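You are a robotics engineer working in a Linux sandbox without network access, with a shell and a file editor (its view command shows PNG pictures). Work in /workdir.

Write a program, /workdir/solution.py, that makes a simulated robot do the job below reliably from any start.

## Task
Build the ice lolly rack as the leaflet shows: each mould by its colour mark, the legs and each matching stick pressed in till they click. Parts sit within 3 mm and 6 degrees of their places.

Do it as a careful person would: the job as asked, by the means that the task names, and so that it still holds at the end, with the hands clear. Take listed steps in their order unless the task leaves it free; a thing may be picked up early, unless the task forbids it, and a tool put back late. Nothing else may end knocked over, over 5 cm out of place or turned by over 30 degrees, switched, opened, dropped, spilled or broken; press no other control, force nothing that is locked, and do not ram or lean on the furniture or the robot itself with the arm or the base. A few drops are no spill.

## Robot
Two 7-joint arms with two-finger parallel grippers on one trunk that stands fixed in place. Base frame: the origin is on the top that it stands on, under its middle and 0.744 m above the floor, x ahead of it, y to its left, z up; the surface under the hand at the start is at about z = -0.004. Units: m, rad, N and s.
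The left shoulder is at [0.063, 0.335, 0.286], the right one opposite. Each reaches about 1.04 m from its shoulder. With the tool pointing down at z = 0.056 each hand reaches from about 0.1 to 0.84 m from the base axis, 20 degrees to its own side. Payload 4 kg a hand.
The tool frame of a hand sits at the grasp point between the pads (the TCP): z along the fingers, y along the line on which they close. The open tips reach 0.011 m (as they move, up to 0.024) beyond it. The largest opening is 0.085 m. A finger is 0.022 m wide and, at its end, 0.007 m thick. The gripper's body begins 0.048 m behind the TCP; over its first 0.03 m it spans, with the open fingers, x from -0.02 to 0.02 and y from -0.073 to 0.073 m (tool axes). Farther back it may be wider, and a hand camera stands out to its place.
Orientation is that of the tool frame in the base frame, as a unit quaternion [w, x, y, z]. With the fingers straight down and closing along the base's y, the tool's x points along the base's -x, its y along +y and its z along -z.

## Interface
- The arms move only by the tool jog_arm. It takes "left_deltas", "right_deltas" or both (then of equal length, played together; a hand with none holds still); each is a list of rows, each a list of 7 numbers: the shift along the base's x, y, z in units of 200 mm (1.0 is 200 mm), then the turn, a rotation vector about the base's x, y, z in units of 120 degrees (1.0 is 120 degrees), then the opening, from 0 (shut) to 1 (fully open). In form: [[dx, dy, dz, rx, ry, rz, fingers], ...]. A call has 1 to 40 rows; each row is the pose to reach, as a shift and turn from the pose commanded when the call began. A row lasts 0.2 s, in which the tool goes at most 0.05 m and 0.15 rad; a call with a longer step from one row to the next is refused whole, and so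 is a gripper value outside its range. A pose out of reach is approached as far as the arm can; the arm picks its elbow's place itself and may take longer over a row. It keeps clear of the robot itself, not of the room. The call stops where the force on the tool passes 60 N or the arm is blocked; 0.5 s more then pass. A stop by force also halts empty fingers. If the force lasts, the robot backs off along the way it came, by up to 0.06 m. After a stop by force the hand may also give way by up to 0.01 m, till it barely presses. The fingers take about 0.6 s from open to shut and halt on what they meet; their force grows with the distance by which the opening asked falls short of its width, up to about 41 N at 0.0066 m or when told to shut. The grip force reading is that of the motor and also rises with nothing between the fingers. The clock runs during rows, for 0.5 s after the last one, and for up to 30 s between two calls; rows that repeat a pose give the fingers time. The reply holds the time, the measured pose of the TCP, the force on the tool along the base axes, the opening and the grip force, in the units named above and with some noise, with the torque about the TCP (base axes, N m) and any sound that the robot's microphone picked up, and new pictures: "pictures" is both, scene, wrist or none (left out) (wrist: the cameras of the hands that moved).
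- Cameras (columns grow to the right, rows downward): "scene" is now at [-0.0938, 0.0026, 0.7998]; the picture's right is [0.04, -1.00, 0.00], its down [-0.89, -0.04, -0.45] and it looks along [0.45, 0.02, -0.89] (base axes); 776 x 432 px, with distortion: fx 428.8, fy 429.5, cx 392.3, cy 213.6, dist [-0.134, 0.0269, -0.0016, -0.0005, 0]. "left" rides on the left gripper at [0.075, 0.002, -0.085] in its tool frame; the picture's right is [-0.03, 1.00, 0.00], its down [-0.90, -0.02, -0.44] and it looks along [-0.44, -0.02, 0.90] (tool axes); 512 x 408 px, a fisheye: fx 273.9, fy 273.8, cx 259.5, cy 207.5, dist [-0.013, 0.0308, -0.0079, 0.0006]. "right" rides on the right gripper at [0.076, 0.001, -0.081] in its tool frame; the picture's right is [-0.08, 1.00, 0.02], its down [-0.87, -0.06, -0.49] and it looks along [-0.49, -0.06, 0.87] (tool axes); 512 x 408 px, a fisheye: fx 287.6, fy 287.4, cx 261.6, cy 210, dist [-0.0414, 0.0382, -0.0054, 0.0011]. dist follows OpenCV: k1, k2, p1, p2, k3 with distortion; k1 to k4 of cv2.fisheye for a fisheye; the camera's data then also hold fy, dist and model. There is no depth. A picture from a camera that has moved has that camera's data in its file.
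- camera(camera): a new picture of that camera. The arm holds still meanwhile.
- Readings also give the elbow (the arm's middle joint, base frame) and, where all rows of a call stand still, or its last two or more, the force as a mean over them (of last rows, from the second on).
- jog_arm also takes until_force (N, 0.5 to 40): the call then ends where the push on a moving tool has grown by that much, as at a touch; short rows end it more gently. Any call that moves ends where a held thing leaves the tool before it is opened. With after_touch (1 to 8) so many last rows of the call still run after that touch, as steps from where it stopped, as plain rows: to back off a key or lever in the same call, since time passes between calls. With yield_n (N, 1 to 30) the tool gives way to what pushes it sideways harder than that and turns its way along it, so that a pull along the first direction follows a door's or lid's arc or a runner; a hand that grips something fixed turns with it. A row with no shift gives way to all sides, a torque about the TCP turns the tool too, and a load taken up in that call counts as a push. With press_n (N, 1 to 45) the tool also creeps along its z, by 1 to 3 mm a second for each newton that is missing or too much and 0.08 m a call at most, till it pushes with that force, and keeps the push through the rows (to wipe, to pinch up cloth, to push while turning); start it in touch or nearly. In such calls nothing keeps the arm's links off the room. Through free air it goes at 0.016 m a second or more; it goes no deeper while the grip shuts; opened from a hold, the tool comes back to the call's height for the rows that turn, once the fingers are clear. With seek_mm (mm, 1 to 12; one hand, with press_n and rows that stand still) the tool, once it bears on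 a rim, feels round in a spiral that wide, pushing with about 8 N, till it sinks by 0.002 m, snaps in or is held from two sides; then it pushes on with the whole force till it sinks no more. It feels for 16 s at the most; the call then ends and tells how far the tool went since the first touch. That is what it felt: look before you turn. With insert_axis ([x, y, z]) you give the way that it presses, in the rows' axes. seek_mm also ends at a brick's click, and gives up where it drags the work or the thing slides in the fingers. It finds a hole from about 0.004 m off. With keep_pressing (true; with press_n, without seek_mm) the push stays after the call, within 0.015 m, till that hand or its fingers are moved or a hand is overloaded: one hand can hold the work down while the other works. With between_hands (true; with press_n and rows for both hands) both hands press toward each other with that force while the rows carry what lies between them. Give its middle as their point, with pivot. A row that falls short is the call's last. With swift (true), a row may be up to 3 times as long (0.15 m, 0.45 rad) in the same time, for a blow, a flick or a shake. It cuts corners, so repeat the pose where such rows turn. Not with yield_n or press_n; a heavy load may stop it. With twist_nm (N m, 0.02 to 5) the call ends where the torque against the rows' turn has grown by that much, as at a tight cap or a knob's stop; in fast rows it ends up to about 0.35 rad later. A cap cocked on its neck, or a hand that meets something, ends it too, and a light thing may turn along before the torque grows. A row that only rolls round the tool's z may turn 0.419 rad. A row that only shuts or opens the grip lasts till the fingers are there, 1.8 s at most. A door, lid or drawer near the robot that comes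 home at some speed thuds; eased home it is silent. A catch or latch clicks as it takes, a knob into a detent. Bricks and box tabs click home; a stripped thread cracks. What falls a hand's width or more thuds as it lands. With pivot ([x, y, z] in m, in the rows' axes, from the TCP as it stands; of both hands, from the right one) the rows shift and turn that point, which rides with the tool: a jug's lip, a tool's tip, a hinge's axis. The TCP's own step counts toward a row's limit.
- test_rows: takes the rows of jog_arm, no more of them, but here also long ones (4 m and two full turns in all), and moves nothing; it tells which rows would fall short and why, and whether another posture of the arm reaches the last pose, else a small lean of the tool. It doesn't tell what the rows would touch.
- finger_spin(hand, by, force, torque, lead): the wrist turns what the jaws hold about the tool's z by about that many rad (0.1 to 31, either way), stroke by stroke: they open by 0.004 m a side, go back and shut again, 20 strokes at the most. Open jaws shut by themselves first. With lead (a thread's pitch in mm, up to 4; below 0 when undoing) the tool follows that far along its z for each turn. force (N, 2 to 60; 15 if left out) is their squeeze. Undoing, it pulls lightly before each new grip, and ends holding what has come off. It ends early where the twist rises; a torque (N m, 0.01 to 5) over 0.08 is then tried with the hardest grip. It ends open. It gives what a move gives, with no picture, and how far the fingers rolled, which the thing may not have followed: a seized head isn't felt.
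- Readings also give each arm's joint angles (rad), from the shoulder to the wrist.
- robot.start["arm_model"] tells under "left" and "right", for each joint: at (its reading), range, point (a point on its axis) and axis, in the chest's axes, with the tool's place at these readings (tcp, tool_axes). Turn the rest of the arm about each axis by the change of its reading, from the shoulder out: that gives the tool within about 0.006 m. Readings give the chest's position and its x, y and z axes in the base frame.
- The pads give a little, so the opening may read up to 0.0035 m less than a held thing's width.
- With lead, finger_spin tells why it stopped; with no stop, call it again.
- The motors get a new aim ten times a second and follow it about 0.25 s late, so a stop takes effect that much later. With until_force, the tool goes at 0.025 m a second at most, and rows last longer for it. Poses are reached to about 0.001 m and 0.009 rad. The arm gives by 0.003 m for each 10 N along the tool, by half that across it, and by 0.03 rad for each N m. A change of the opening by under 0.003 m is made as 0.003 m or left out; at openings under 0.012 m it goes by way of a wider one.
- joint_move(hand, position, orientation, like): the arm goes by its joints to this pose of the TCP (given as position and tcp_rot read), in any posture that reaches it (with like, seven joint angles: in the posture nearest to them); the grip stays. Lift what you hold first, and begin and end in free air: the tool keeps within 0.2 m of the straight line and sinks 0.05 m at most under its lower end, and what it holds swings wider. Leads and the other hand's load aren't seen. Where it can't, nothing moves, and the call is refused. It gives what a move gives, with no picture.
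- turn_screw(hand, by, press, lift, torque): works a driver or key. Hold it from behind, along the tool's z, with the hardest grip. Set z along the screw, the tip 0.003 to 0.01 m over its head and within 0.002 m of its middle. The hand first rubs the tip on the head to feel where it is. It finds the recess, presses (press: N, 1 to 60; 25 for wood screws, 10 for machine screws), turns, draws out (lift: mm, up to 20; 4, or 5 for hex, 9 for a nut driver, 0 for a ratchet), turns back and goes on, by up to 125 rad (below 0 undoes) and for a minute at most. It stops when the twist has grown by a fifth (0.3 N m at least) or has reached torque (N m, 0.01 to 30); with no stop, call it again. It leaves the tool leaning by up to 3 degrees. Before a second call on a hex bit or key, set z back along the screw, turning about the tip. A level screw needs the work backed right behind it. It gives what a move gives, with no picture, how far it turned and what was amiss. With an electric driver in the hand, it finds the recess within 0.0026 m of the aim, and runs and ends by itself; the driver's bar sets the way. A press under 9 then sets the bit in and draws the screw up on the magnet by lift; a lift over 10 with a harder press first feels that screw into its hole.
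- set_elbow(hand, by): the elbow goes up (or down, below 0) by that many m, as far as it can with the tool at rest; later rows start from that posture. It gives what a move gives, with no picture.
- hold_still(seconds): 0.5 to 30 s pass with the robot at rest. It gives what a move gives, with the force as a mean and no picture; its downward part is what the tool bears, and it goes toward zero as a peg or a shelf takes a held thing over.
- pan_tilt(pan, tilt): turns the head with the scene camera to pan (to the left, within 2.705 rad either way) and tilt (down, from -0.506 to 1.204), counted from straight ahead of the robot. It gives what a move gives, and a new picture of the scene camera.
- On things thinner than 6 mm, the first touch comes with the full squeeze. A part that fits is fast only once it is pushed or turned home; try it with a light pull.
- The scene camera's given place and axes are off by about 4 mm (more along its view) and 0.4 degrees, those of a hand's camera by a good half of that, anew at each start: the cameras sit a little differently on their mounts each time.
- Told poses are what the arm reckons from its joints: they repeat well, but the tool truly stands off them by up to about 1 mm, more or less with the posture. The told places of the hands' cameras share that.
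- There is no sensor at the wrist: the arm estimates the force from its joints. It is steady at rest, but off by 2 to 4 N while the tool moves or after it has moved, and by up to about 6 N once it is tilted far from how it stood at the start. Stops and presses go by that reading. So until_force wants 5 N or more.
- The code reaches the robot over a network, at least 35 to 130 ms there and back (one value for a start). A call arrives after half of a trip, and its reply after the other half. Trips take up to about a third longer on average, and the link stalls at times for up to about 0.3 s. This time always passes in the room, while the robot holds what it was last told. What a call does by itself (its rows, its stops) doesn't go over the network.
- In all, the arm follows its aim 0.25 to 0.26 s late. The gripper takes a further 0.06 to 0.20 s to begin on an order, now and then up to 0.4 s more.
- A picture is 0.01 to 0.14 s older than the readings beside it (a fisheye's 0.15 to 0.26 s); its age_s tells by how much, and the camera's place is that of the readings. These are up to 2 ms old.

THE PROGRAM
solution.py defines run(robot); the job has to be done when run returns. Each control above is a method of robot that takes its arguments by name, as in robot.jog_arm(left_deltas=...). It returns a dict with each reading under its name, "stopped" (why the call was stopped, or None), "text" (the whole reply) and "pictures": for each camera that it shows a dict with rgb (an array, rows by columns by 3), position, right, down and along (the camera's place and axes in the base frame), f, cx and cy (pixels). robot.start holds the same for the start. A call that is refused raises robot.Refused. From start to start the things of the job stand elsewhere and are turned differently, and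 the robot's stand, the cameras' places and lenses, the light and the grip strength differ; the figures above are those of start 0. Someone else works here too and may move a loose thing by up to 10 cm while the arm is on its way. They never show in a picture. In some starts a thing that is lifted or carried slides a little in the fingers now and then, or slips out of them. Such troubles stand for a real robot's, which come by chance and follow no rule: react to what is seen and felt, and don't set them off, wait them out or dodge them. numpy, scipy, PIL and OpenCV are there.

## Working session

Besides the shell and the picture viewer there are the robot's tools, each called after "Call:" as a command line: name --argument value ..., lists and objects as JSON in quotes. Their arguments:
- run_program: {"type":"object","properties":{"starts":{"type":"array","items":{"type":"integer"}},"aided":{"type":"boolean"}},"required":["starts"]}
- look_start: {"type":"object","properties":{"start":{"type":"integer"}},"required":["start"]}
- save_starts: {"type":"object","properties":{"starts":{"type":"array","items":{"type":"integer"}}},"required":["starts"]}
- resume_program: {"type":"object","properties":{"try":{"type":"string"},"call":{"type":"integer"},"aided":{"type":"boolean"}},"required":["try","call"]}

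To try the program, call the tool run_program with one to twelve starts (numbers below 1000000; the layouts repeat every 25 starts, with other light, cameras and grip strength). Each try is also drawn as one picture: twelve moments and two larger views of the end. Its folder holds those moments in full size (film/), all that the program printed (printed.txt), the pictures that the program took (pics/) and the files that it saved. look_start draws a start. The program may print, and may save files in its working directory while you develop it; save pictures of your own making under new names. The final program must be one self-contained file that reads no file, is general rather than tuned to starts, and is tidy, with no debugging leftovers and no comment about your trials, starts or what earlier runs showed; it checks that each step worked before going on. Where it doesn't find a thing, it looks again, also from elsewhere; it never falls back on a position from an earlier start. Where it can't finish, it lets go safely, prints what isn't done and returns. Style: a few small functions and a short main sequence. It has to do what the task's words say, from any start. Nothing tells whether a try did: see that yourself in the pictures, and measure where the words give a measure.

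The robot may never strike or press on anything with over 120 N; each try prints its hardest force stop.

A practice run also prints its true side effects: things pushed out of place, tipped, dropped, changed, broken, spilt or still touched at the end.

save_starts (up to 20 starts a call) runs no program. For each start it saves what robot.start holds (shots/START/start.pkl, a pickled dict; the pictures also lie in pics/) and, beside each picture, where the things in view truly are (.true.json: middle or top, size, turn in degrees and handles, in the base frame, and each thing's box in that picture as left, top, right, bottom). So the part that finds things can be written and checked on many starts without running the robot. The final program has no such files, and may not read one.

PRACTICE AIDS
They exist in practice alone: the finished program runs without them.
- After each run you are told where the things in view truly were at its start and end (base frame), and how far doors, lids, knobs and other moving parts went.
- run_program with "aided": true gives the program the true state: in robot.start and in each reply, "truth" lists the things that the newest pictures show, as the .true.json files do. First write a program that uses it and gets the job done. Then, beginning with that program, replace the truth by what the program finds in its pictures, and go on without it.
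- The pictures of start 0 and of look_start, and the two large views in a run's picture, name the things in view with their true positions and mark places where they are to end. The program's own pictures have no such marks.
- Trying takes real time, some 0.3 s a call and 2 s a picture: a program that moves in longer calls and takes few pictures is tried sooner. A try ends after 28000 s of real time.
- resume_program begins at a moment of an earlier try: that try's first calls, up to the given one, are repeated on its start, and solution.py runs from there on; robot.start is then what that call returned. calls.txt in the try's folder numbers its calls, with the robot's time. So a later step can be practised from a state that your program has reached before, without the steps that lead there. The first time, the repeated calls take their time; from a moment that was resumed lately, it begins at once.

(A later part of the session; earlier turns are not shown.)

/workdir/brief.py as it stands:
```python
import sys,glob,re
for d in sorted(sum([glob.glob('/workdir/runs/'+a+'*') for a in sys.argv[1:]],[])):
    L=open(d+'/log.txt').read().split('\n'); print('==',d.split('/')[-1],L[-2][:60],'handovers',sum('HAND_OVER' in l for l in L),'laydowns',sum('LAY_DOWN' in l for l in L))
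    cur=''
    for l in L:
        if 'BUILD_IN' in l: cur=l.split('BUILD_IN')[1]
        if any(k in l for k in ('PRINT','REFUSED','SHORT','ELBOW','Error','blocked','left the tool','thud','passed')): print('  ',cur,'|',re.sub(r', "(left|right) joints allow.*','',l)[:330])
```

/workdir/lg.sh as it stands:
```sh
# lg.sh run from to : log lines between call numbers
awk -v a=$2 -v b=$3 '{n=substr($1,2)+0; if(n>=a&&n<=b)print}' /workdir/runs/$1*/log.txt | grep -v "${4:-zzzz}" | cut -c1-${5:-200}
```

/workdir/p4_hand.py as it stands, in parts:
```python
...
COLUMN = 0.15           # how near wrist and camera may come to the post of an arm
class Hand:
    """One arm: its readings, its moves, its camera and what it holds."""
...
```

Call:
run_program --starts '[113,114,117,118,119,120,121,122,123,124]' --aided true

```text
start 113: the program ran to its end; ended at 1525 s after 717 calls; force stops 0; side effects: none; picture: runs/021_start113/film.png
truly, at the start (base frame, m): rack plate middle [0.05, -0.576, 0.03], turned 149.0 degrees; red mould middle [0.304, -0.648, 0.056], turned -107.0 degrees; orange mould middle [0.227, -0.632, 0.056], turned 78.0 degrees; yellow mould middle [0.402, -0.669, 0.05], turned -7.0 degrees; green mould middle [0.303, -0.402, 0.05], turned -93.0 degrees; teal mould middle [0.317, -0.589, 0.056], turned -102.0 degrees; blue mould middle [0.215, -0.691, 0.056], turned 78.0 degrees; purple mould middle [0.24, -0.573, 0.056], turned 78.0 degrees; pink mould middle [0.385, -0.389, 0.05], turned 117.0 degrees; rack leg middle [0.187, 0.155, 0.055], turned 17.0 degrees; rack leg middle [0.188, 0.084, 0.055], turned 96.0 degrees; red stick middle [0.304, 0.071, 0.066], turned 89.0 degrees; orange stick middle [0.4, -0.035,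 0.067], turned 154.0 degrees; yellow stick middle [0.423, 0.214, 0.027], turned -158.0 degrees; green stick middle [0.306, 0.132, 0.066], turned -111.0 degrees; teal stick middle [0.457, 0.106, 0.015], turned 3.0 degrees
truly, at the end (base frame, m): rack plate middle [0.251, -0.237, 0.108], turned -95.0 degrees; red mould middle [0.221, -0.155, 0.069], turned -96.0 degrees; orange mould middle [0.216, -0.207, 0.069], turned 84.0 degrees; yellow mould middle [0.213, -0.26, 0.069], turned 85.0 degrees; green mould middle [0.206, -0.312, 0.069], turned 85.0 degrees; teal mould middle [0.295, -0.162, 0.069], turned -95.0 degrees; blue mould middle [0.29, -0.214, 0.069], turned 84.0 degrees; purple mould middle [0.284, -0.266, 0.069], turned 85.0 degrees; pink mould middle [0.28, -0.318, 0.069], turned 85.0 degrees; rack leg middle [0.239, -0.352, 0.056], turned 85.0 degrees; rack leg middle [0.261, -0.122, 0.056], turned 84.0 degrees; red stick middle [0.222, -0.155, 0.109], turned 85.0 degrees; orange stick middle [0.216, -0.207, 0.11], turned -95.0 degrees; yellow stick middle [0.214, -0.26, 0.11], turned -95.0 degrees; green stick middle [0.207, -0.312, 0.109], turned -95.0 degrees; teal stick middle [0.296, -0.162, 0.11], turned 85.0 degrees

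start 114: the program ran to its end; ended at 1189 s after 564 calls; force stops 0; side effects: none; picture: runs/021_start114/film.png
truly, at the start (base frame, m): rack plate middle [0.199, -0.077, 0.024], turned 93.0 degrees; red mould middle [0.428, -0.252, 0.052], turned 82.0 degrees; orange mould middle [0.31, -0.127, 0.052], turned -172.0 degrees; yellow mould middle [0.357, -0.18, 0.052], turned -98.0 degrees; green mould middle [0.437, -0.191, 0.052], turned 82.0 degrees; teal mould middle [0.419, -0.313, 0.052], turned -100.0 degrees; blue mould middle [0.349, -0.241, 0.052], turned -98.0 degrees; purple mould middle [0.34, -0.302, 0.052], turned 72.0 degrees; pink mould middle [0.453, -0.03, 0.047], turned -63.0 degrees; rack leg middle [0.332, 0.487, 0.052], turned 157.0 degrees; rack leg middle [0.318, 0.395, 0.052], turned 146.0 degrees; red stick middle [0.436, 0.461, 0.063], turned -94.0 degrees; orange stick middle [0.502, 0.101, 0.015], turned 87.0 degrees; yellow stick middle [0.558, 0.589, 0.018], turned 31.0 degrees; green stick middle [0.43, 0.4, 0.063], turned -89.0 degrees; teal stick middle [0.546, 0.382, 0.021], turned -10.0 degrees
truly, at the end (base frame, m): rack plate middle [0.32, 0.094, 0.106], turned -86.0 degrees; red mould middle [0.276, 0.171, 0.066], turned 94.0 degrees; orange mould middle [0.281, 0.118, 0.066], turned 94.0 degrees; yellow mould middle [0.284, 0.065, 0.066], turned -86.0 degrees; green mould middle [0.288, 0.012, 0.066], turned 94.0 degrees; teal mould middle [0.35, 0.177, 0.066], turned -86.0 degrees; blue mould middle [0.355, 0.124, 0.066], turned -86.0 degrees; purple mould middle [0.358, 0.071, 0.066], turned 94.0 degrees; pink mould middle [0.362, 0.017, 0.066], turned -86.0 degrees; rack leg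 middle [0.312, 0.211, 0.053], turned 95.0 degrees; rack leg middle [0.329, -0.023, 0.053], turned 94.0 degrees; red stick middle [0.436, 0.461, 0.063], turned -94.0 degrees; orange stick middle [0.502, 0.101, 0.015], turned 87.0 degrees; yellow stick middle [0.558, 0.589, 0.018], turned 30.0 degrees; green stick middle [0.43, 0.4, 0.063], turned -89.0 degrees; teal stick middle [0.351, 0.177, 0.108], turned 94.0 degrees

start 117: the program ran to its end; ended at 451 s after 181 calls; force stops 0; side effects: none; picture: runs/021_start117/film.png
truly, at the start (base frame, m): rack plate middle [0.181, -0.089, 0.024], turned 94.0 degrees; red mould middle [0.469, -0.225, 0.055], turned 87.0 degrees; orange mould middle [0.387, -0.282, 0.055], turned 74.0 degrees; yellow mould middle [0.521, -0.401, 0.05], turned -162.0 degrees; green mould middle [0.466, -0.286, 0.055], turned -93.0 degrees; teal mould middle [0.383, -0.409, 0.05], turned -74.0 degrees; blue mould middle [0.393, -0.16, 0.055], turned -93.0 degrees; purple mould middle [0.39, -0.221, 0.055], turned 87.0 degrees; pink mould middle [0.472, -0.164, 0.055], turned 85.0 degrees; rack leg middle [0.307, 0.406, 0.054], turned 85.0 degrees; rack leg middle [0.295, 0.339, 0.054], turned 84.0 degrees; red stick middle [0.409, 0.337, 0.065], turned 100.0 degrees; orange stick middle [0.49, 0.179, 0.03], turned 61.0 degrees; yellow stick middle [0.494, 0.388, 0.065], turned 78.0 degrees; green stick middle [0.488, 0.328, 0.065], turned -99.0 degrees; teal stick middle [0.416, 0.397, 0.065], turned 84.0 degrees
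truly, at the end (base frame, m): rack plate middle [0.181, -0.089, 0.024], turned 94.0 degrees; red mould middle [0.469, -0.225, 0.055], turned 87.0 degrees; orange mould middle [0.387, -0.282, 0.055], turned 74.0 degrees; yellow mould middle [0.521, -0.401, 0.05], turned -162.0 degrees; green mould middle [0.466, -0.286, 0.055], turned -93.0 degrees; teal mould middle [0.383, -0.409, 0.05], turned -74.0 degrees; blue mould middle [0.393, -0.16, 0.055], turned -93.0 degrees; purple mould middle [0.39, -0.221, 0.055], turned 87.0 degrees; pink mould middle [0.472, -0.164, 0.055], turned 85.0 degrees; rack leg middle [0.613, 0.578, 0.049], turned 108.0 degrees; rack leg middle [0.334, -0.063, 0.056], turned 86.0 degrees; red stick middle [0.409, 0.337, 0.065], turned 100.0 degrees; orange stick middle [0.49, 0.179, 0.03], turned 61.0 degrees; yellow stick middle [0.494, 0.388, 0.065], turned 78.0 degrees; green stick middle [0.488, 0.328, 0.065], turned -99.0 degrees; teal stick middle [0.416, 0.398, 0.065], turned 84.0 degrees

start 118: the program ran to its end; ended at 1331 s after 632 calls; force stops 0; side effects: none; picture: runs/021_start118/film.png
truly, at the start (base frame, m): rack plate middle [0.207, -0.169, 0.021], turned 177.0 degrees; red mould middle [0.385, -0.146, 0.048], turned -74.0 degrees; orange mould middle [0.432, -0.31, 0.048], turned 106.0 degrees; yellow mould middle [0.497, -0.405, 0.044], turned 2.0 degrees; green mould middle [0.416, -0.255, 0.048], turned 106.0 degrees; teal mould middle [0.471, -0.18, 0.048], turned 95.0 degrees; blue mould middle [0.487, -0.235, 0.048], turned 106.0 degrees; purple mould middle [0.4, -0.201, 0.048], turned 106.0 degrees; pink mould middle [0.456, -0.126, 0.048], turned 94.0 degrees; rack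 leg middle [0.222, 0.385, 0.048], turned 23.0 degrees; rack leg middle [0.228, 0.294, 0.048], turned -34.0 degrees; red stick middle [0.34, 0.321, 0.058], turned 115.0 degrees; orange stick middle [0.421, 0.203, 0.014], turned -137.0 degrees; yellow stick middle [0.471, 0.506, 0.014], turned 48.0 degrees; green stick middle [0.333, 0.378, 0.058], turned -79.0 degrees; teal stick middle [0.413, 0.33, 0.058], turned 104.0 degrees
truly, at the end (base frame, m): rack plate middle [0.337, 0.027, 0.098], turned -70.0 degrees; red mould middle [0.279, 0.083, 0.061], turned -70.0 degrees; orange mould middle [0.296, 0.037, 0.061], turned 110.0 degrees; yellow mould middle [0.313, -0.009, 0.061], turned 110.0 degrees; green mould middle [0.33, -0.054, 0.061], turned 110.0 degrees; teal mould middle [0.343, 0.107, 0.061], turned 111.0 degrees; blue mould middle [0.36, 0.061, 0.061], turned 111.0 degrees; purple mould middle [0.377, 0.015, 0.061], turned 111.0 degrees; pink mould middle [0.395, -0.031, 0.061], turned 111.0 degrees; rack leg middle [0.375, -0.074, 0.049], turned 110.0 degrees; rack leg middle [0.3, 0.129, 0.049], turned -70.0 degrees; red stick middle [0.279, 0.083, 0.099], turned 110.0 degrees; orange stick middle [0.297, 0.037, 0.099], turned 110.0 degrees; yellow stick middle [0.313, -0.008, 0.099], turned 110.0 degrees; green stick middle [0.33, -0.054, 0.099], turned -70.0 degrees; teal stick middle [0.344, 0.107, 0.099], turned 111.0 degrees

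start 119: the program ran to its end; ended at 1374 s after 638 calls; force stops 0; side effects: none; picture: runs/021_start119/film.png
truly, at the start (base frame, m): rack plate middle [0.201, -0.083, 0.022], turned 58.0 degrees; red mould middle [0.402, -0.086, 0.051], turned 77.0 degrees; orange mould middle [0.397, -0.214, 0.051], turned 88.0 degrees; yellow mould middle [0.481, -0.217, 0.051], turned 78.0 degrees; green mould middle [0.478, -0.281, 0.051], turned 88.0 degrees; teal mould middle [0.395, -0.278, 0.051], turned 88.0 degrees; blue mould middle [0.483, -0.153, 0.051], turned -92.0 degrees; purple mould middle [0.4, -0.15, 0.051], turned 88.0 degrees; pink mould middle [0.503, 0.026, 0.045], turned 8.0 degrees; rack leg middle [0.305, 0.504, 0.05], turned 84.0 degrees; rack leg middle [0.303, 0.41, 0.05], turned 13.0 degrees; red stick middle [0.428, 0.472, 0.061], turned 102.0 degrees; orange stick middle [0.509, 0.405, 0.061], turned -92.0 degrees; yellow stick middle [0.578, 0.556, 0.012], turned 4.0 degrees; green stick middle [0.426, 0.408, 0.061], turned -111.0 degrees; teal stick middle [0.501, 0.297, 0.061], turned 93.0 degrees
truly, at the end (base frame, m): rack plate middle [0.363, 0.137, 0.107], turned -2.0 degrees; red mould middle [0.279, 0.102, 0.065], turned 178.0 degrees; orange mould middle [0.335, 0.1, 0.065], turned -180.0 degrees; yellow mould middle [0.39, 0.098, 0.065], turned 178.0 degrees; green mould middle [0.445, 0.096, 0.065], turned 178.0 degrees; teal mould middle [0.282, 0.177, 0.065], turned 178.0 degrees; blue mould middle [0.338, 0.177, 0.065], turned -2.0 degrees; purple mould middle [0.392, 0.173, 0.065], turned 178.0 degrees; pink mould middle [0.449, 0.172, 0.065], turned -2.0 degrees; rack leg middle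 [0.241, 0.142, 0.052], turned -2.0 degrees; rack leg middle [0.484, 0.133, 0.052], turned 178.0 degrees; red stick middle [0.279, 0.102, 0.108], turned -1.0 degrees; orange stick middle [0.272, 0.735, 0.012], turned -109.0 degrees; yellow stick middle [0.578, 0.556, 0.012], turned 4.0 degrees; green stick middle [0.426, 0.408, 0.061], turned -111.0 degrees; teal stick middle [0.282, 0.177, 0.108], turned -3.0 degrees

start 120: the program ran to its end; ended at 360 s after 149 calls; force stops 0; side effects: none; picture: runs/021_start120/film.png
truly, at the start (base frame, m): rack plate middle [0.086, -0.549, 0.028], turned 90.0 degrees; red mould middle [0.404, -0.542, 0.047], turned -117.0 degrees; orange mould middle [0.264, -0.54, 0.052], turned -91.0 degrees; yellow mould middle [0.331, -0.723, 0.047], turned 56.0 degrees; green mould middle [0.324, -0.418, 0.047], turned 87.0 degrees; teal mould middle [0.262, -0.655, 0.052], turned 89.0 degrees; blue mould middle [0.337, -0.599, 0.052], turned 94.0 degrees; purple mould middle [0.263, -0.597, 0.052], turned -91.0 degrees; pink mould middle [0.34, -0.484, 0.052], turned 77.0 degrees; rack leg middle [0.19, 0.099, 0.051], turned 86.0 degrees; rack leg middle [0.196, -0.011, 0.051], turned -15.0 degrees; red stick middle [0.299, 0.0, 0.061], turned 97.0 degrees; orange stick middle [0.305, 0.056, 0.061], turned -88.0 degrees; yellow stick middle [0.45, 0.194, 0.017], turned -86.0 degrees; green stick middle [0.367, -0.065, 0.061], turned -96.0 degrees; teal stick middle [0.449, 0.008, 0.013], turned -2.0 degrees
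truly, at the end (base frame, m): rack plate middle [0.086, -0.549, 0.028], turned 90.0 degrees; red mould middle [0.404, -0.542, 0.047], turned -117.0 degrees; orange mould middle [0.264, -0.54, 0.052], turned -91.0 degrees; yellow mould middle [0.331, -0.723, 0.047], turned 56.0 degrees; green mould middle [0.324, -0.418, 0.047], turned 87.0 degrees; teal mould middle [0.262, -0.655, 0.052], turned 89.0 degrees; blue mould middle [0.337, -0.599, 0.052], turned 94.0 degrees; purple mould middle [0.263, -0.597, 0.052], turned -91.0 degrees; pink mould middle [0.34, -0.484, 0.052], turned 77.0 degrees; rack leg middle [0.19, 0.099, 0.051], turned 86.0 degrees; rack leg middle [0.437, -0.653, 0.046], turned -154.0 degrees; red stick middle [0.299, 0.0, 0.061], turned 97.0 degrees; orange stick middle [0.305, 0.056, 0.061], turned -88.0 degrees; yellow stick middle [0.45, 0.194, 0.017], turned -86.0 degrees; green stick middle [0.367, -0.065, 0.061], turned -96.0 degrees; teal stick middle [0.449, 0.008, 0.013], turned -2.0 degrees

start 121: the program ran to its end; ended at 1311 s after 604 calls; force stops 0; side effects: none; picture: runs/021_start121/film.png
truly, at the start (base frame, m): rack plate middle [0.25, -0.487, 0.023], turned 2.0 degrees; red mould middle [0.441, -0.465, 0.048], turned 100.0 degrees; orange mould middle [0.451, -0.524, 0.048], turned 100.0 degrees; yellow mould middle [0.538, -0.57, 0.048], turned 100.0 degrees; green mould middle [0.431, -0.406, 0.048], turned -67.0 degrees; teal mould middle [0.461, -0.583, 0.048], turned 100.0 degrees; blue mould middle [0.528, -0.511, 0.048], turned 112.0 degrees; purple mould middle [0.518, -0.451, 0.048], turned 100.0 degrees; pink mould middle [0.509, -0.274, 0.043], turned 133.0 degrees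; rack leg middle [0.261, 0.144, 0.048], turned 152.0 degrees; rack leg middle [0.282, 0.062, 0.048], turned 101.0 degrees; red stick middle [0.386, 0.097, 0.058], turned -97.0 degrees; orange stick middle [0.47, 0.046, 0.058], turned 96.0 degrees; yellow stick middle [0.463, 0.106, 0.058], turned -101.0 degrees; green stick middle [0.38, 0.157, 0.058], turned -75.0 degrees; teal stick middle [0.451, 0.225, 0.058], turned -65.0 degrees
truly, at the end (base frame, m): rack plate middle [0.388, -0.185, 0.101], turned -93.0 degrees; red mould middle [0.355, -0.105, 0.062], turned 87.0 degrees; orange mould middle [0.352, -0.158, 0.062], turned 87.0 degrees; yellow mould middle [0.349, -0.209, 0.062], turned 87.0 degrees; green mould middle [0.347, -0.262, 0.062], turned -93.0 degrees; teal mould middle [0.427, -0.109, 0.062], turned 87.0 degrees; blue mould middle [0.424, -0.161, 0.062], turned 87.0 degrees; purple mould middle [0.421, -0.213, 0.062], turned 87.0 degrees; pink mould middle [0.419, -0.264, 0.062], turned 87.0 degrees; rack leg middle [0.382, -0.298, 0.049], turned -93.0 degrees; rack leg middle [0.394, -0.07, 0.049], turned 87.0 degrees; red stick middle [0.355, -0.105, 0.102], turned -93.0 degrees; orange stick middle [0.352, -0.158, 0.102], turned 87.0 degrees; yellow stick middle [0.35, -0.209, 0.102], turned -93.0 degrees; green stick middle [0.348, -0.262, 0.102], turned -92.0 degrees; teal stick middle [0.427, -0.109, 0.102], turned -93.0 degrees

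start 122: the program ran to its end; ended at 1639 s after 713 calls; force stops 0; side effects: none; picture: runs/021_start122/film.png
truly, at the start (base frame, m): rack plate middle [0.139, -0.161, 0.028], turned -10.0 degrees; red mould middle [0.499, -0.158, 0.049], turned -173.0 degrees; orange mould middle [0.345, -0.107, 0.054], turned 100.0 degrees; yellow mould middle [0.504, -0.315, 0.049], turned -2.0 degrees; green mould middle [0.347, -0.17, 0.054], turned 102.0 degrees; teal mould middle [0.349, -0.233, 0.054], turned -97.0 degrees; blue mould middle [0.431, -0.231, 0.054], turned 92.0 degrees; purple mould middle [0.35, -0.296, 0.054], turned 92.0 degrees; pink mould middle [0.436, -0.033, 0.049], turned -82.0 degrees; rack leg middle [0.204, 0.467, 0.054], turned -166.0 degrees; rack leg middle [0.219, 0.377, 0.054], turned 92.0 degrees; red stick middle [0.419, 0.393, 0.065], turned -102.0 degrees; orange stick middle [0.334, 0.454, 0.065], turned -79.0 degrees; yellow stick middle [0.369, 0.601, 0.016], turned 169.0 degrees; green stick middle [0.336, 0.391, 0.065], turned -88.0 degrees; teal stick middle [0.421, 0.33, 0.065], turned -79.0 degrees
truly, at the end (base frame, m): rack plate middle [0.291, 0.117, 0.11], turned -88.0 degrees; red mould middle [0.249, 0.199, 0.068], turned 92.0 degrees; orange mould middle [0.251, 0.144, 0.068], turned 92.0 degrees; yellow mould middle [0.253, 0.089, 0.068], turned -88.0 degrees; green mould middle [0.254, 0.034, 0.068], turned 92.0 degrees; teal mould middle [0.326, 0.201, 0.068], turned -88.0 degrees; blue mould middle [0.328, 0.146, 0.068], turned 92.0 degrees; purple mould middle [0.329, 0.091, 0.068], turned 92.0 degrees; pink mould middle [0.33, 0.036, 0.068], turned -88.0 degrees; rack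 leg middle [0.295, -0.004, 0.055], turned 92.0 degrees; rack leg middle [0.287, 0.237, 0.055], turned 92.0 degrees; red stick middle [0.249, 0.199, 0.111], turned -88.0 degrees; orange stick middle [0.251, 0.144, 0.111], turned -89.0 degrees; yellow stick middle [0.253, 0.089, 0.111], turned 92.0 degrees; green stick middle [0.255, 0.034, 0.111], turned -88.0 degrees; teal stick middle [0.326, 0.201, 0.111], turned -88.0 degrees

start 123: the program ran to its end; ended at 1204 s after 583 calls; force stops 0; side effects: none; picture: runs/021_start123/film.png
truly, at the start (base frame, m): rack plate middle [0.235, -0.467, 0.022], turned -100.0 degrees; red mould middle [0.375, -0.419, 0.049], turned 99.0 degrees; orange mould middle [0.453, -0.359, 0.049], turned -91.0 degrees; yellow mould middle [0.519, -0.447, 0.044], turned 109.0 degrees; green mould middle [0.375, -0.359, 0.049], turned -90.0 degrees; teal mould middle [0.375, -0.479, 0.049], turned 90.0 degrees; blue mould middle [0.453, -0.419, 0.049], turned 90.0 degrees; purple mould middle [0.375, -0.299, 0.049], turned -90.0 degrees; pink mould middle [0.464, -0.212, 0.044], turned 120.0 degrees; rack leg middle [0.232, 0.261, 0.048], turned -29.0 degrees; rack leg middle [0.25, 0.184, 0.048], turned 174.0 degrees; red stick middle [0.358, 0.209, 0.059], turned 92.0 degrees; orange stick middle [0.438, 0.153, 0.059], turned 93.0 degrees; yellow stick middle [0.431, 0.332, 0.059], turned 111.0 degrees; green stick middle [0.433, 0.272, 0.059], turned 106.0 degrees; teal stick middle [0.436, 0.212, 0.059], turned 83.0 degrees
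truly, at the end (base frame, m): rack plate middle [0.317, -0.069, 0.101], turned -87.0 degrees; red mould middle [0.277, 0.008, 0.062], turned 93.0 degrees; orange mould middle [0.28, -0.044, 0.062], turned -87.0 degrees; yellow mould middle [0.282, -0.097, 0.062], turned 93.0 degrees; green mould middle [0.284, -0.149, 0.062], turned -88.0 degrees; teal mould middle [0.35, 0.011, 0.062], turned 92.0 degrees; blue mould middle [0.351, -0.041, 0.062], turned 93.0 degrees; purple mould middle [0.355, -0.093, 0.062], turned -88.0 degrees; pink mould middle [0.356, -0.145, 0.062], turned 93.0 degrees; rack leg middle [0.323, -0.183, 0.049], turned -87.0 degrees; rack leg middle [0.313, 0.046, 0.049], turned -87.0 degrees; red stick middle [0.278, 0.008, 0.102], turned 92.0 degrees; orange stick middle [0.281, -0.044, 0.102], turned 93.0 degrees; yellow stick middle [0.283, -0.097, 0.103], turned 93.0 degrees; green stick middle [0.285, -0.149, 0.102], turned 92.0 degrees; teal stick middle [0.351, 0.011, 0.103], turned 93.0 degrees

start 124: the program ran to its end; ended at 1350 s after 632 calls; force stops 6, the hardest at 91 N; side effects: lo green stick is still touched; picture: runs/021_start124/film.png
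truly, at the start (base frame, m): rack plate middle [0.183, -0.536, 0.026], turned -138.0 degrees; red mould middle [0.541, -0.505, 0.048], turned 101.0 degrees; orange mould middle [0.392, -0.546, 0.053], turned 91.0 degrees; yellow mould middle [0.541, -0.685, 0.048], turned -87.0 degrees; green mould middle [0.39, -0.419, 0.053], turned 85.0 degrees; teal mould middle [0.445, -0.685, 0.048], turned -110.0 degrees; blue mould middle [0.474, -0.545, 0.053], turned 91.0 degrees; purple mould middle [0.391, -0.483, 0.053], turned -86.0 degrees; pink mould middle [0.472, -0.418, 0.053], turned 91.0 degrees; rack leg middle [0.267, 0.145, 0.053], turned 172.0 degrees; rack leg middle [0.266, 0.031, 0.053], turned 82.0 degrees; red stick middle [0.392, 0.058, 0.064], turned 89.0 degrees; orange stick middle [0.484, -0.1, 0.015], turned -144.0 degrees; yellow stick middle [0.478, 0.183, 0.064], turned -97.0 degrees; green stick middle [0.396, 0.185, 0.064], turned -80.0 degrees; teal stick middle [0.475, 0.056, 0.064], turned 79.0 degrees
truly, at the end (base frame, m): rack plate middle [0.339, -0.224, 0.108], turned -90.0 degrees; red mould middle [0.3, -0.141, 0.067], turned 90.0 degrees; orange mould middle [0.302, -0.196, 0.067], turned 90.0 degrees; yellow mould middle [0.3, -0.249, 0.069], turned -90.0 degrees; green mould middle [0.303, -0.306, 0.067], turned 90.0 degrees; teal mould middle [0.376, -0.142, 0.067], turned -90.0 degrees; blue mould middle [0.377, -0.196, 0.067], turned 90.0 degrees; purple mould middle [0.378, -0.251, 0.067], turned -90.0 degrees; pink mould middle [0.378, -0.305, 0.067], turned 90.0 degrees; rack leg middle [0.34, -0.344, 0.054], turned -90.0 degrees; rack leg middle [0.339, -0.102, 0.054], turned 90.0 degrees; red stick middle [0.3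, -0.141, 0.11], turned 91.0 degrees; orange stick middle [0.302, -0.196, 0.11], turned 91.0 degrees; yellow stick middle [0.301, -0.254, 0.111], turned -90.0 degrees; green stick middle [0.313, -0.255, 0.182], turned 92.0 degrees; teal stick middle [0.377, -0.142, 0.11], turned 90.0 degrees
```

```bash
cd /workdir
python brief.py 021 | cut -c1-250 | head -90
```

```text
== 021_start113 [714 1525] END handovers 5 laydowns 4
    blue stick | [401 839]    SHORT left want (358.2,-76.3,330.0 yaw -54.3 tilt 154.8) got (348.7,-48.1,328.2 yaw -50.6 tilt 155.7) [0.864, 0.764, -0.136, 0.749, 0.066, 2.056, -0.082] ['left hand out of reach, approached as far as the arm can: row 14
    blue stick | [401 839] PRINT the left arm did not get where it should; trying again
    blue stick | [438 924]    REFUSED joint_move it found no way there; nothing moved [0.93, 0.403, 0.007, 2.323, 0.03, -1.018, -0.016]
    pink stick | [535 1138]    REFUSED joint_move it found no way there; nothing moved [0.949, 0.393, 0.026, 2.32, 0.024, -0.991, -0.023]
    yellow stick | [653 1390]    REFUSED joint_move it found no way there; nothing moved [0.901, 0.302, -0.037, 2.253, 0.009, -0.717, 0.007]
== 021_start114 [562 1189] END handovers 2 laydowns 3
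    plate | [131 311]    SHORT right want (319.0,101.1,146.3 yaw -84.6 tilt 179.2) got (318.2,100.0,142.8 yaw -84.6 tilt 179.2) [1.051, 0.62, 0.028, 1.545, -0.009, 0.988, -2.499] ["right joints allow a turn about the tool's z of: [1.396, -6.283]"]
    plate | [140 345]    SHORT right want (317.6,86.5,146.1 yaw -85.0 tilt 179.1) got (317.4,84.4,141.4 yaw -85.1 tilt 179.4) [1.056, 0.592, 0.059, 1.606, -0.03, 0.951, -2.471] ["right joints allow a turn about the tool's z of: [1.396, -6.283]"]
    teal stick | [374 791]    REFUSED joint_move it found no way there; nothing moved [0.953, 0.386, 0.04, 2.314, 0.044, -0.97, -0.037]
    blue stick | [451 960]    REFUSED joint_move it found no way there; nothing moved [0.909, 0.382, -0.023, 2.309, 0.019, -0.956, 0.002]
    purple stick | [497 1059] PRINT the purple stick did not go home; trying again
    purple stick | [498 1061]    SHORT left want (358.4,70.8,300.0 yaw 4.4 tilt 179.5) got (355.7,71.3,299.8 yaw 4.2 tilt 179.9) [0.417, 0.243, -0.382, 1.623, 0.094, 1.295, -0.89] ["left joints allow a turn about the tool's z of: [4.887, -2.269]"]
    purple stick | [507 1079] PRINT the purple stick did not go home; trying again
    purple stick | [516 1097] PRINT the purple stick did not go home; trying again
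    purple stick | [525 1115] PRINT the purple stick did not go home; trying again
    purple stick | [534 1134] PRINT the purple stick did not go home; trying again
    purple stick | [543 1152] PRINT stopped, as the purple stick did not go home; not built in: purple stick, pink stick, red stick, orange stick, yellow stick, green stick
== 021_start117 [181 451] END handovers 0 laydowns 1
    leg | [103 268]    SHORT left want (347.5,174.0,119.3 yaw -3.8 tilt 179.7) got (345.9,174.3,115.7 yaw -4.1 tilt 179.7) [0.752, 0.351, 0.328, 2.189, -0.192, 0.625, -0.216] ["left joints allow a turn about the tool's z of: [4.887, -4.014]"]
    leg | [116 310]    SHORT left want (338.7,175.1,118.8 yaw -4.1 tilt 179.2) got (335.2,176.5,114.5 yaw -4.1 tilt 179.9) [0.737, 0.335, 0.288, 2.218, -0.164, 0.607, -0.255] ["left joints allow a turn about the tool's z of: [4.887, -4.014]"]
    leg | [124 341] PRINT the leg did not go home; trying again
    leg | [125 343]    SHORT left want (355.4,169.1,300.0 yaw -4.0 tilt 178.6) got (353.8,164.3,300.5 yaw -4.8 tilt 179.8) [0.756, 0.087, 0.272, 1.792, -0.026, 1.269, -0.393] ["left joints allow a turn about the tool's z of: [3.491, -2.618]"]
    leg | [139 385] PRINT the leg did not go home; trying again
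    leg | [140 387]    SHORT left want (346.2,167.4,300.0 yaw -3.8 tilt 178.9) got (344.6,163.7,300.0 yaw -4.1 tilt 179.7) [0.754, 0.07, 0.25, 1.812, -0.019, 1.265, -0.428] ["left joints allow a turn about the tool's z of: [3.491, -2.618]"]
    leg | [144 391]    SHORT left want (349.0,170.0,118.4 yaw -3.7 tilt 179.7) got (348.0,170.6,123.7 yaw -3.9 tilt 179.7) [0.703, 0.339, 0.255, 2.157, -0.134, 0.663, -0.288] ["left joints allow a turn about the tool's z of: [4.887, -4.014]"]
    leg | [145 392]    SHORT left want (349.0,170.0,118.4 yaw -3.7 tilt 179.7) got (347.9,169.9,123.7 yaw -3.3 tilt 179.9) [0.703, 0.339, 0.255, 2.159, -0.14, 0.661, -0.295] ["left joints allow a turn about the tool's z of: [4.887, -4.014]"]
    leg | [145 392] PRINT the left arm did not get where it should; trying again
    leg | [146 394]    SHORT left want (347.9,169.9,300.0 yaw -3.3 tilt 179.9) got (349.5,169.8,288.9 yaw -3.3 tilt 179.6) [0.738, 0.082, 0.264, 1.836, -0.028, 1.23, -0.408] ["left joints allow a turn about the tool's z of: [3.491, -2.618]"]
    leg | [150 399]    SHORT left want (349.1,169.8,118.4 yaw -3.6 tilt 179.7) got (349.5,169.5,123.1 yaw -3.8 tilt 179.7) [0.702, 0.344, 0.253, 2.152, -0.138, 0.665, -0.288] ["left joints allow a turn about the tool's z of: [4.887, -4.014]"]
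    leg | [151 400]    SHORT left want (349.1,169.8,118.4 yaw -3.6 tilt 179.7) got (348.9,169.3,123.0 yaw -3.8 tilt 179.7) [0.71, 0.342, 0.255, 2.157, -0.134, 0.658, -0.297] ["left joints allow a turn about the tool's z of: [4.887, -4.014]"]
    leg | [151 400] PRINT the left arm did not get where it should; trying again
    leg | [152 401]    SHORT left want (348.9,169.3,300.0 yaw -3.8 tilt 179.7) got (349.1,169.5,291.4 yaw -3.3 tilt 179.6) [0.74, 0.08, 0.262, 1.833, -0.024, 1.237, -0.412] ["left joints allow a turn about the tool's z of: [3.491, -2.618]"]
    leg | [156 406]    SHORT left want (349.1,170.0,118.4 yaw -3.7 tilt 179.7) got (348.3,170.4,122.4 yaw -3.7 tilt 179.9) [0.698, 0.339, 0.248, 2.162, -0.134, 0.653, -0.291] ["left joints allow a turn about the tool's z of: [4.887, -4.014]"]
    leg | [157 407]    SHORT left want (349.1,170.0,118.4 yaw -3.7 tilt 179.7) got (348.7,169.7,122.6 yaw -3.7 tilt 179.7) [0.702, 0.344, 0.25, 2.157, -0.133, 0.66, -0.298] ["left joints allow a turn about the tool's z of: [4.887, -4.014]"]
    leg | [157 407] PRINT the left arm did not get where it should; trying again
    leg | [158 408]    SHORT left want (348.7,169.7,300.0 yaw -3.7 tilt 179.7) got (349.7,169.0,291.7 yaw -3.7 tilt 179.5) [0.731, 0.084, 0.255, 1.827, -0.026, 1.243, -0.403] ["left joints allow a turn about the tool's z of: [3.491, -2.618]"]
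    leg | [162 413]    SHORT left want (348.5,169.9,119.0 yaw -3.7 tilt 179.8) got (348.0,170.0,122.2 yaw -3.7 tilt 179.7) [0.698, 0.344, 0.25, 2.159, -0.14, 0.66, -0.286] ["left joints allow a turn about the tool's z of: [4.887, -4.014]"]
    leg | [163 414]    SHORT left want (348.5,169.9,119.0 yaw -3.7 tilt 179.8) got (348.0,169.9,122.2 yaw -3.7 tilt 179.7) [0.698, 0.344, 0.25, 2.157, -0.14, 0.66, -0.288] ["left joints allow a turn about the tool's z of: [4.887, -4.014]"]
    leg | [163 414] PRINT stopped, as the left arm did not get where it should; not built in: leg, plate, teal mould, blue mould, purple mould, pink mould, red mould, orange mould, yellow mould, green mould, teal stick, blue stick, purple stick, pink
    leg | [164 416]    SHORT left want (348.0,169.9,300.0 yaw -3.7 tilt 179.7) got (349.2,169.9,293.8 yaw -3.7 tilt 179.5) [0.735, 0.079, 0.258, 1.824, -0.026, 1.248, -0.403] ["left joints allow a turn about the tool's z of: [3.491, -2.618]"]
== 021_start118 [628 1330] END handovers 4 laydowns 2
    blue stick | [403 852]    REFUSED joint_move it found no way there; nothing moved [0.915, 0.377, -0.024, 2.306, 0.005, -0.946, 0.005]
    purple stick | [447 950]    REFUSED joint_move it found no way there; nothing moved [0.909, 0.382, -0.026, 2.313, 0.009, -0.984, 0.002]
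    orange stick | [536 1134]    REFUSED joint_move it found no way there; nothing moved [0.934, 0.375, 0.0, 2.306, 0.005, -0.944, 0.002]
    yellow stick | [580 1232]    REFUSED joint_move it found no way there; nothing moved [0.913, 0.382, -0.03, 2.313, -0.003, -0.984, 0.016]
== 021_start119 [636 1374] END handovers 2 laydowns 3
    teal mould | [168 403]    right {} pos [0.3954, -0.2786, 0.2608] F [-0.2, 0.7, -0.8] open 0.0849 heard None the arm was blocked (upper arm on something outside)
    teal mould | [168 403]    ELBOW [0.1341, -0.4051, 0.693] [ 0.3629  0.1374 -0.0092]
    teal mould | [168 403]    SHORT right want (395.3,-277.3,205.8 yaw 86.5 tilt 180.0) got (395.4,-278.6,260.8 yaw 87.1 tilt 179.1) [-0.712, 0.267, -1.07, 1.861, 0.271, 1.159, 1.068] ["right joints allow a turn about the tool's z of: [4.363, -2.967]
    teal mould | [168 403] PRINT the right arm did not get where it should; trying again
    teal mould | [171 407]    ELBOW [0.1611, -0.3979, 0.6889] [ 0.3629  0.1374 -0.0092]
    teal mould | [172 408]    ELBOW [0.1611, -0.3979, 0.6889] [ 0.3629  0.1374 -0.0092]
    purple stick | [406 855]    SHORT left want (564.8,474.3,82.0 yaw -2.7 tilt 167.4) got (566.5,474.3,85.6 yaw -2.9 tilt 167.5) [-0.227, 0.878, 0.033, 1.253, 0.044, 1.22, 0.281] ["left joints allow a turn about the tool's z of: [3.316, -4.014]", 'h
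    purple stick | [407 856]    SHORT left want (564.8,474.3,82.0 yaw -2.7 tilt 167.4) got (566.4,474.4,85.7 yaw -2.5 tilt 167.8) [-0.227, 0.874, 0.033, 1.258, 0.04, 1.213, 0.278] ["left joints allow a turn about the tool's z of: [3.316, -4.014]", 'h
    purple stick | [407 856] PRINT the left arm did not get where it should; trying again
    purple stick | [408 858]    SHORT left want (566.4,474.4,300.0 yaw -2.5 tilt 167.8) got (562.9,473.5,292.6 yaw -2.4 tilt 167.4) [-0.229, 0.707, 0.038, 0.901, 0.042, 1.745, 0.305] ["left joints allow a turn about the tool's z of: [3.142, -3.84]", 
    purple stick | [458 975]    REFUSED joint_move it found no way there; nothing moved [0.922, 0.333, -0.005, 2.278, 0.028, -0.812, -0.01]
    pink stick | [502 1079]    REFUSED joint_move it found no way there; nothing moved [0.913, 0.363, -0.024, 2.297, 0.007, -0.897, 0.009]
    orange stick | [574 1237] PRINT the orange stick did not go home; trying again
    orange stick | [583 1257] PRINT the orange stick did not go home; trying again
    orange stick | [592 1276] PRINT the orange stick did not go home; trying again
    orange stick | [601 1296] PRINT the orange stick did not go home; trying again
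    orange stick | [610 1315] PRINT the orange stick did not go home; trying again
    orange stick | [619 1335] PRINT stopped, as the orange stick did not go home; not built in: orange stick, yellow stick, green stick
== 021_start120 [149 360] END handovers 0 laydowns 1
    leg | [84 231] PRINT the leg did not go home; trying again
    leg | [94 252] PRINT the leg did not go home; trying again
    leg | [103 269] PRINT the leg did not go home; trying again
    leg | [113 290] PRINT the leg did not go home; trying again
    leg | [122 308] PRINT the leg did not go home; trying again
    leg | [131 324] PRINT stopped, as the leg did not go home; not built in: leg, leg, plate, teal mould, blue mould, purple mould, pink mould, red mould, orange mould, yellow mould, green mould, teal stick, blue stick, purple stick, pink stick, red 
== 021_start121 [602 1311] END handovers 2 laydowns 1
    leg | [114 262] PRINT the fingers missed the pink stick; trying again
    leg | [140 347] PRINT the fingers missed the pink stick; trying again
    plate | [206 536]    SHORT right want (387.9,-183.7,178.1 yaw -92.5 tilt 179.8) got (386.7,-184.8,175.5 yaw -92.1 tilt 179.5) [0.384, 0.283, -0.035, 2.0, 0.01, 0.852, -2.032] ["right joints allow a turn about the tool's z of: [2.443, -6.283]"]
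    purple stick | [443 985]    REFUSED joint_move it found no way there; nothing moved [0.892, 0.44, -0.045, 2.335, 0.012, -1.061, 0.017]
    pink stick | [487 1084]    REFUSED joint_move it found no way there; nothing moved [0.927, 0.389, -0.002, 2.314, 0.019, -0.979, -0.012]
== 021_start122 [710 1639] END handovers 4 laydowns 2
    | [4 27]    SHORT left want (398.4,399.2,318.0 yaw -87.7 tilt 180.0) got (400.8,391.9,317.4 yaw -101.8 tilt 179.7) [0.665, 1.065, 2.262, 1.749, -0.869, 2.053, -3.061] ['left hand out of reach, approached as far as the arm can: row 12 (row 12: joi
    | [4 27] PRINT the left arm did not get where it should; trying again
    | [6 48]    SHORT left want (390.1,421.8,318.7 yaw 121.4 tilt 179.8) got (390.4,420.3,317.8 yaw 127.2 tilt 179.7) [-1.016, 1.11, -2.204, 1.712, 0.955, 2.047, 3.06] ['left hand out of reach, approached as far as the arm can: row 19 (row 19: joint 
    | [6 48] PRINT the left arm did not get where it should; trying again
    blue stick | [403 934]    REFUSED joint_move it found no way there; nothing moved [0.902, 0.457, -0.037, 2.337, 0.005, -1.077, 0.017]
    purple stick | [439 1021] PRINT there is no room to take the purple stick; trying again
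    purple stick | [449 1058] PRINT there is no room to take the purple stick; trying again
    purple stick | [467 1116]    SHORT left want (485.0,406.2,36.2 yaw 158.7 tilt 167.4) got (485.9,402.8,41.3 yaw 158.6 tilt 167.4) [0.087, 0.785, 0.305, 1.693, -0.143, 0.888, -2.515] ["left joints allow a turn about the tool's z of: [6.283, -1.396]
    purple stick | [470 1121]    left {} pos [0.4854, 0.4063, 0.1985] F [0.5, -0.3, 0.0] open 0.0 heard None the held thing left the tool
    purple stick | [470 1121] PRINT the purple stick slipped out of the fingers; trying again
    pink stick | [542 1286]    REFUSED joint_move it found no way there; nothing moved [0.923, 0.234, -0.014, 2.169, 0.007, -0.468, -0.005]
```

```bash
cd /workdir && sh lg.sh 021_start114 484 507 'set_elbow\|SHORT\|grip' 170; echo; sh lg.sh 021_start119 562 583 'set_elbow\|SHORT\|grip' 170; echo; sh lg.sh 021_start120 64 94 'set_elbow\|SHORT' 170
```

```text
[486 1035]    left {'until_force': 8} pos [0.5165, 0.4527, 0.11] F [-0.2, 0.2, 1.8] open 0.0205 heard None None
[487 1037]   grasped purple stick 0.0102 expected 0.0107
[489 1040] LINE_UP left
[491 1044]   view 79 left (356.3,71.6,249.7 yaw 4.4 tilt 179.8)
[491 1044]   fit line_up purple stick sup 0.31 seen 38 moved [ 1.2  0.1 -0.2] [-0.  0.  0.] 
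[491 1044]   fit line_up purple mould sup 0.73 seen 27 moved [ 0.3 -0.3  0. ] [ 0.   0.  -0.2] err [-0.9 -0.4 -0.1] dyaw 0.3 truetilt 0 age 0
[493 1049]    left {'until_force': 8} pos [0.356, 0.0714, 0.1688] F [-0.5, -0.4, 0.9] open 0.0109 heard None TOUCH
[494 1052]    left {'press_n': 18} pos [0.3582, 0.0707, 0.167] F [-0.1, 1.6, 17.3] open 0.0109 heard None None
[495 1054]    left {'press_n': 30} pos [0.3596, 0.0708, 0.1661] F [-1.7, 4.3, 30.4] open 0.0109 heard None None
[496 1057]    left {'press_n': 45} pos [0.3596, 0.07, 0.1661] F [-2.9, 6.6, 44.7] open 0.0109 heard None None
[497 1059]    left {'press_n': 1} pos [0.3571, 0.0714, 0.1675] F [2.3, 0.9, 1.4] open 0.0109 heard None None
[497 1059] PRINT the purple stick did not go home; trying again
[499 1062] BUILD_IN purple stick
[499 1062] LINE_UP left
[501 1064]   view 80 left (356.3,71.8,250.1 yaw 4.4 tilt 179.8)
[501 1064]   fit line_up purple stick sup 0.24 seen 36 moved [-2.1 -0.2  0.1] [ 0. -0. -0.] 
[501 1064]   fit line_up purple mould sup 0.76 seen 31 moved [0.9 0.  0. ] [ 0.   0.  -0.2] err [-1.  -0.4 -0.1] dyaw 0.1 truetilt 0 age 0
[503 1068]    left {'until_force': 8} pos [0.3595, 0.072, 0.1662] F [-1.1, 1.6, 1.8] open 0.0109 heard None TOUCH
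[504 1071]    left {'press_n': 18} pos [0.3598, 0.0716, 0.1661] F [-3.6, 4.3, 16.7] open 0.0109 heard None None
[505 1073]    left {'press_n': 30} pos [0.36, 0.0709, 0.166] F [-4.4, 6.5, 29.3] open 0.0109 heard None None
[506 1076]    left {'press_n': 45} pos [0.3608, 0.0705, 0.166] F [-8.0, 8.7, 46.0] open 0.0109 heard None None
[507 1079]    left {'press_n': 1} pos [0.3593, 0.0715, 0.1663] F [-1.0, 1.1, 2.5] open 0.0109 heard None None
[507 1079] PRINT the purple stick did not go home; trying again

[563 1212]    left {'until_force': 8} pos [0.5092, 0.4055, 0.1085] F [-1.2, 1.4, -0.7] open 0.0216 heard None None
[564 1213]   grasped orange stick 0.0111 expected 0.0111
[566 1217] LINE_UP left
[568 1221]   view 93 left (332.1,99.5,252.5 yaw -91.6 tilt 179.7)
[568 1221]   fit line_up orange stick sup 0.35 seen 39 moved [-0.  -1.4 -0.2] [ 0. -0.  0.] err [ 0.1 -2.  -0.2] dyaw -0.6 truetilt 0 age 0
[568 1221]   fit line_up orange mould sup 0.72 seen 26 moved [3.3 1.1 0. ] [ 0.   0.  -0.1] err [ 0.6 -0.2 -1.6] dyaw 0.3 truetilt 0 age 0
[570 1226]    left {'until_force': 8} pos [0.336, 0.1024, 0.161] F [0.1, 0.1, 0.4] open 0.0111 heard None TOUCH
[571 1229]    left {'press_n': 18} pos [0.3363, 0.1015, 0.1601] F [-3.7, 1.6, 17.4] open 0.0111 heard None None
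[572 1232]    left {'press_n': 30} pos [0.3361, 0.1003, 0.1589] F [-5.4, 1.7, 28.6] open 0.0111 heard None None
[573 1234]    left {'press_n': 45} pos [0.3353, 0.0993, 0.1579] F [-11.5, 2.8, 44.3] open 0.0111 heard None None
[574 1237]    left {'press_n': 1} pos [0.3364, 0.1017, 0.1588] F [0.4, 0.0, 1.3] open 0.0111 heard None None
[574 1237] PRINT the orange stick did not go home; trying again
[575 1239] BUILD_IN orange stick
[575 1239] LINE_UP left
[577 1241]   view 94 left (335.6,103.4,252.5 yaw -91.8 tilt 179.5)
[577 1241]   fit line_up orange stick sup 0.29 seen 39 moved [0.1 1.7 0.3] [-0.  0.  0.] err [-0.7 -4.4 -0.9] dyaw 0.2 truetilt 7 age 0
[577 1241]   fit line_up orange mould sup 0.76 seen 32 moved [0.7 0.5 0. ] [ 0.   0.  -0.4] err [ 1.3  0.3 -1.6] dyaw -0.1 truetilt 0 age 0
[579 1246]    left {'until_force': 8} pos [0.3359, 0.1013, 0.1584] F [-2.3, 2.3, 0.6] open 0.0111 heard None TOUCH
[580 1249]    left {'press_n': 18} pos [0.3359, 0.1008, 0.1581] F [-7.1, 1.6, 17.8] open 0.0111 heard None None
[581 1251]    left {'press_n': 30} pos [0.3357, 0.1005, 0.158] F [-9.5, 3.6, 29.5] open 0.0111 heard None None
[582 1254]    left {'press_n': 45} pos [0.3355, 0.1003, 0.1579] F [-12.6, 7.1, 46.2] open 0.0111 heard None None
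[583 1257]    left {'press_n': 1} pos [0.3363, 0.1011, 0.1581] F [-2.6, -0.4, -0.4] open 0.0111 heard None None
[583 1257] PRINT the orange stick did not go home; trying again

[68 170]    right {'until_force': 8} pos [0.1986, -0.003, 0.0942] F [0.6, 0.0, 1.9] open 0.0156 heard None None
[69 172]   grasped leg 0.0055 expected 0.0058
[71 175] LINE_UP right
[73 181]   view 20 right (232.3,-361.4,136.4 yaw -6.2 tilt 160.4)
[73 181]   fit line_up leg sup 0.50 seen 20 moved [ 2.4 -0.3 -1.3] [0.  0.1 0. ] err [ 2.6 -0.6 -0. ] dyaw -0.3 truetilt 0 age 0
[73 181]   fit line_up base sup 0.80 seen 176 moved [-0.5  0.1  0. ] [ 0.   0.  -0.4] err [-1.1  0.5  0.1] dyaw -0.6 truetilt 0 age 15
[75 183]    right {'until_force': 8} pos [0.229, -0.361, 0.1085] F [1.2, -0.2, 0.2] open 0.0055 heard None TOUCH
[76 200]    right {'press_n': 10, 'seek_mm': 4} pos [0.2341, -0.3617, 0.1029] F [1.5, 1.0, 6.2] open 0.0055 heard None None
[79 203]    right {'until_force': 8} pos [0.2255, -0.361, 0.1044] F [0.8, -1.3, 2.0] open 0.0055 heard None TOUCH
[80 221]    right {'press_n': 10, 'seek_mm': 4} pos [0.2282, -0.3601, 0.1013] F [-0.6, -2.3, 5.6] open 0.0055 heard None None
[81 223]    right {'press_n': 18} pos [0.2299, -0.3601, 0.1] F [0.5, -4.2, 18.5] open 0.0055 heard None None
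[82 226]    right {'press_n': 30} pos [0.2299, -0.3601, 0.1] F [-0.3, -4.5, 31.1] open 0.0055 heard None None
[83 228]    right {'press_n': 45} pos [0.2299, -0.3601, 0.1] F [-1.4, -4.1, 42.6] open 0.0055 heard None None
[84 231]    right {'press_n': 1} pos [0.2294, -0.3599, 0.1003] F [0.1, -4.3, 0.1] open 0.0055 heard None None
[84 231] PRINT the leg did not go home; trying again
[85 233] BUILD_IN leg
[85 233] LINE_UP right
[87 235]   view 21 right (228.8,-360.6,137.1 yaw -6.1 tilt 160.9)
[87 235]   fit line_up leg sup 0.44 seen 26 moved [ 2.6 -0.3 -1.4] [0.  0.2 0. ] err [ 8.9 -1.1 -2.8] dyaw -0.2 truetilt 11 age 0
[87 235]   fit line_up base sup 0.80 seen 180 moved [ 0.4 -0.2  0. ] [ 0.   0.  -0.2] err [-0.7  0.3  0.1] dyaw -0.8 truetilt 0 age 16
[89 237]    right {'until_force': 8} pos [0.2289, -0.3607, 0.1131] F [1.5, 0.1, 0.3] open 0.0055 heard None TOUCH
[90 242]    right {'press_n': 10, 'seek_mm': 4} pos [0.2297, -0.3633, 0.1] F [1.9, -0.2, 0.1] open 0.0055 heard None it sank and bears again, or is held from two sides
[91 245]    right {'press_n': 18} pos [0.2288, -0.3628, 0.1] F [1.5, -0.1, 18.5] open 0.0055 heard None None
[92 247]    right {'press_n': 30} pos [0.2289, -0.3626, 0.0999] F [-0.5, -0.2, 30.8] open 0.0055 heard None None
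[93 250]    right {'press_n': 45} pos [0.2291, -0.3625, 0.0997] F [-0.4, -0.3, 45.6] open 0.0055 heard None None
[94 252]    right {'press_n': 1} pos [0.2296, -0.3632, 0.0998] F [0.9, -0.4, -0.6] open 0.0055 heard None None
[94 252] PRINT the leg did not go home; trying again
```

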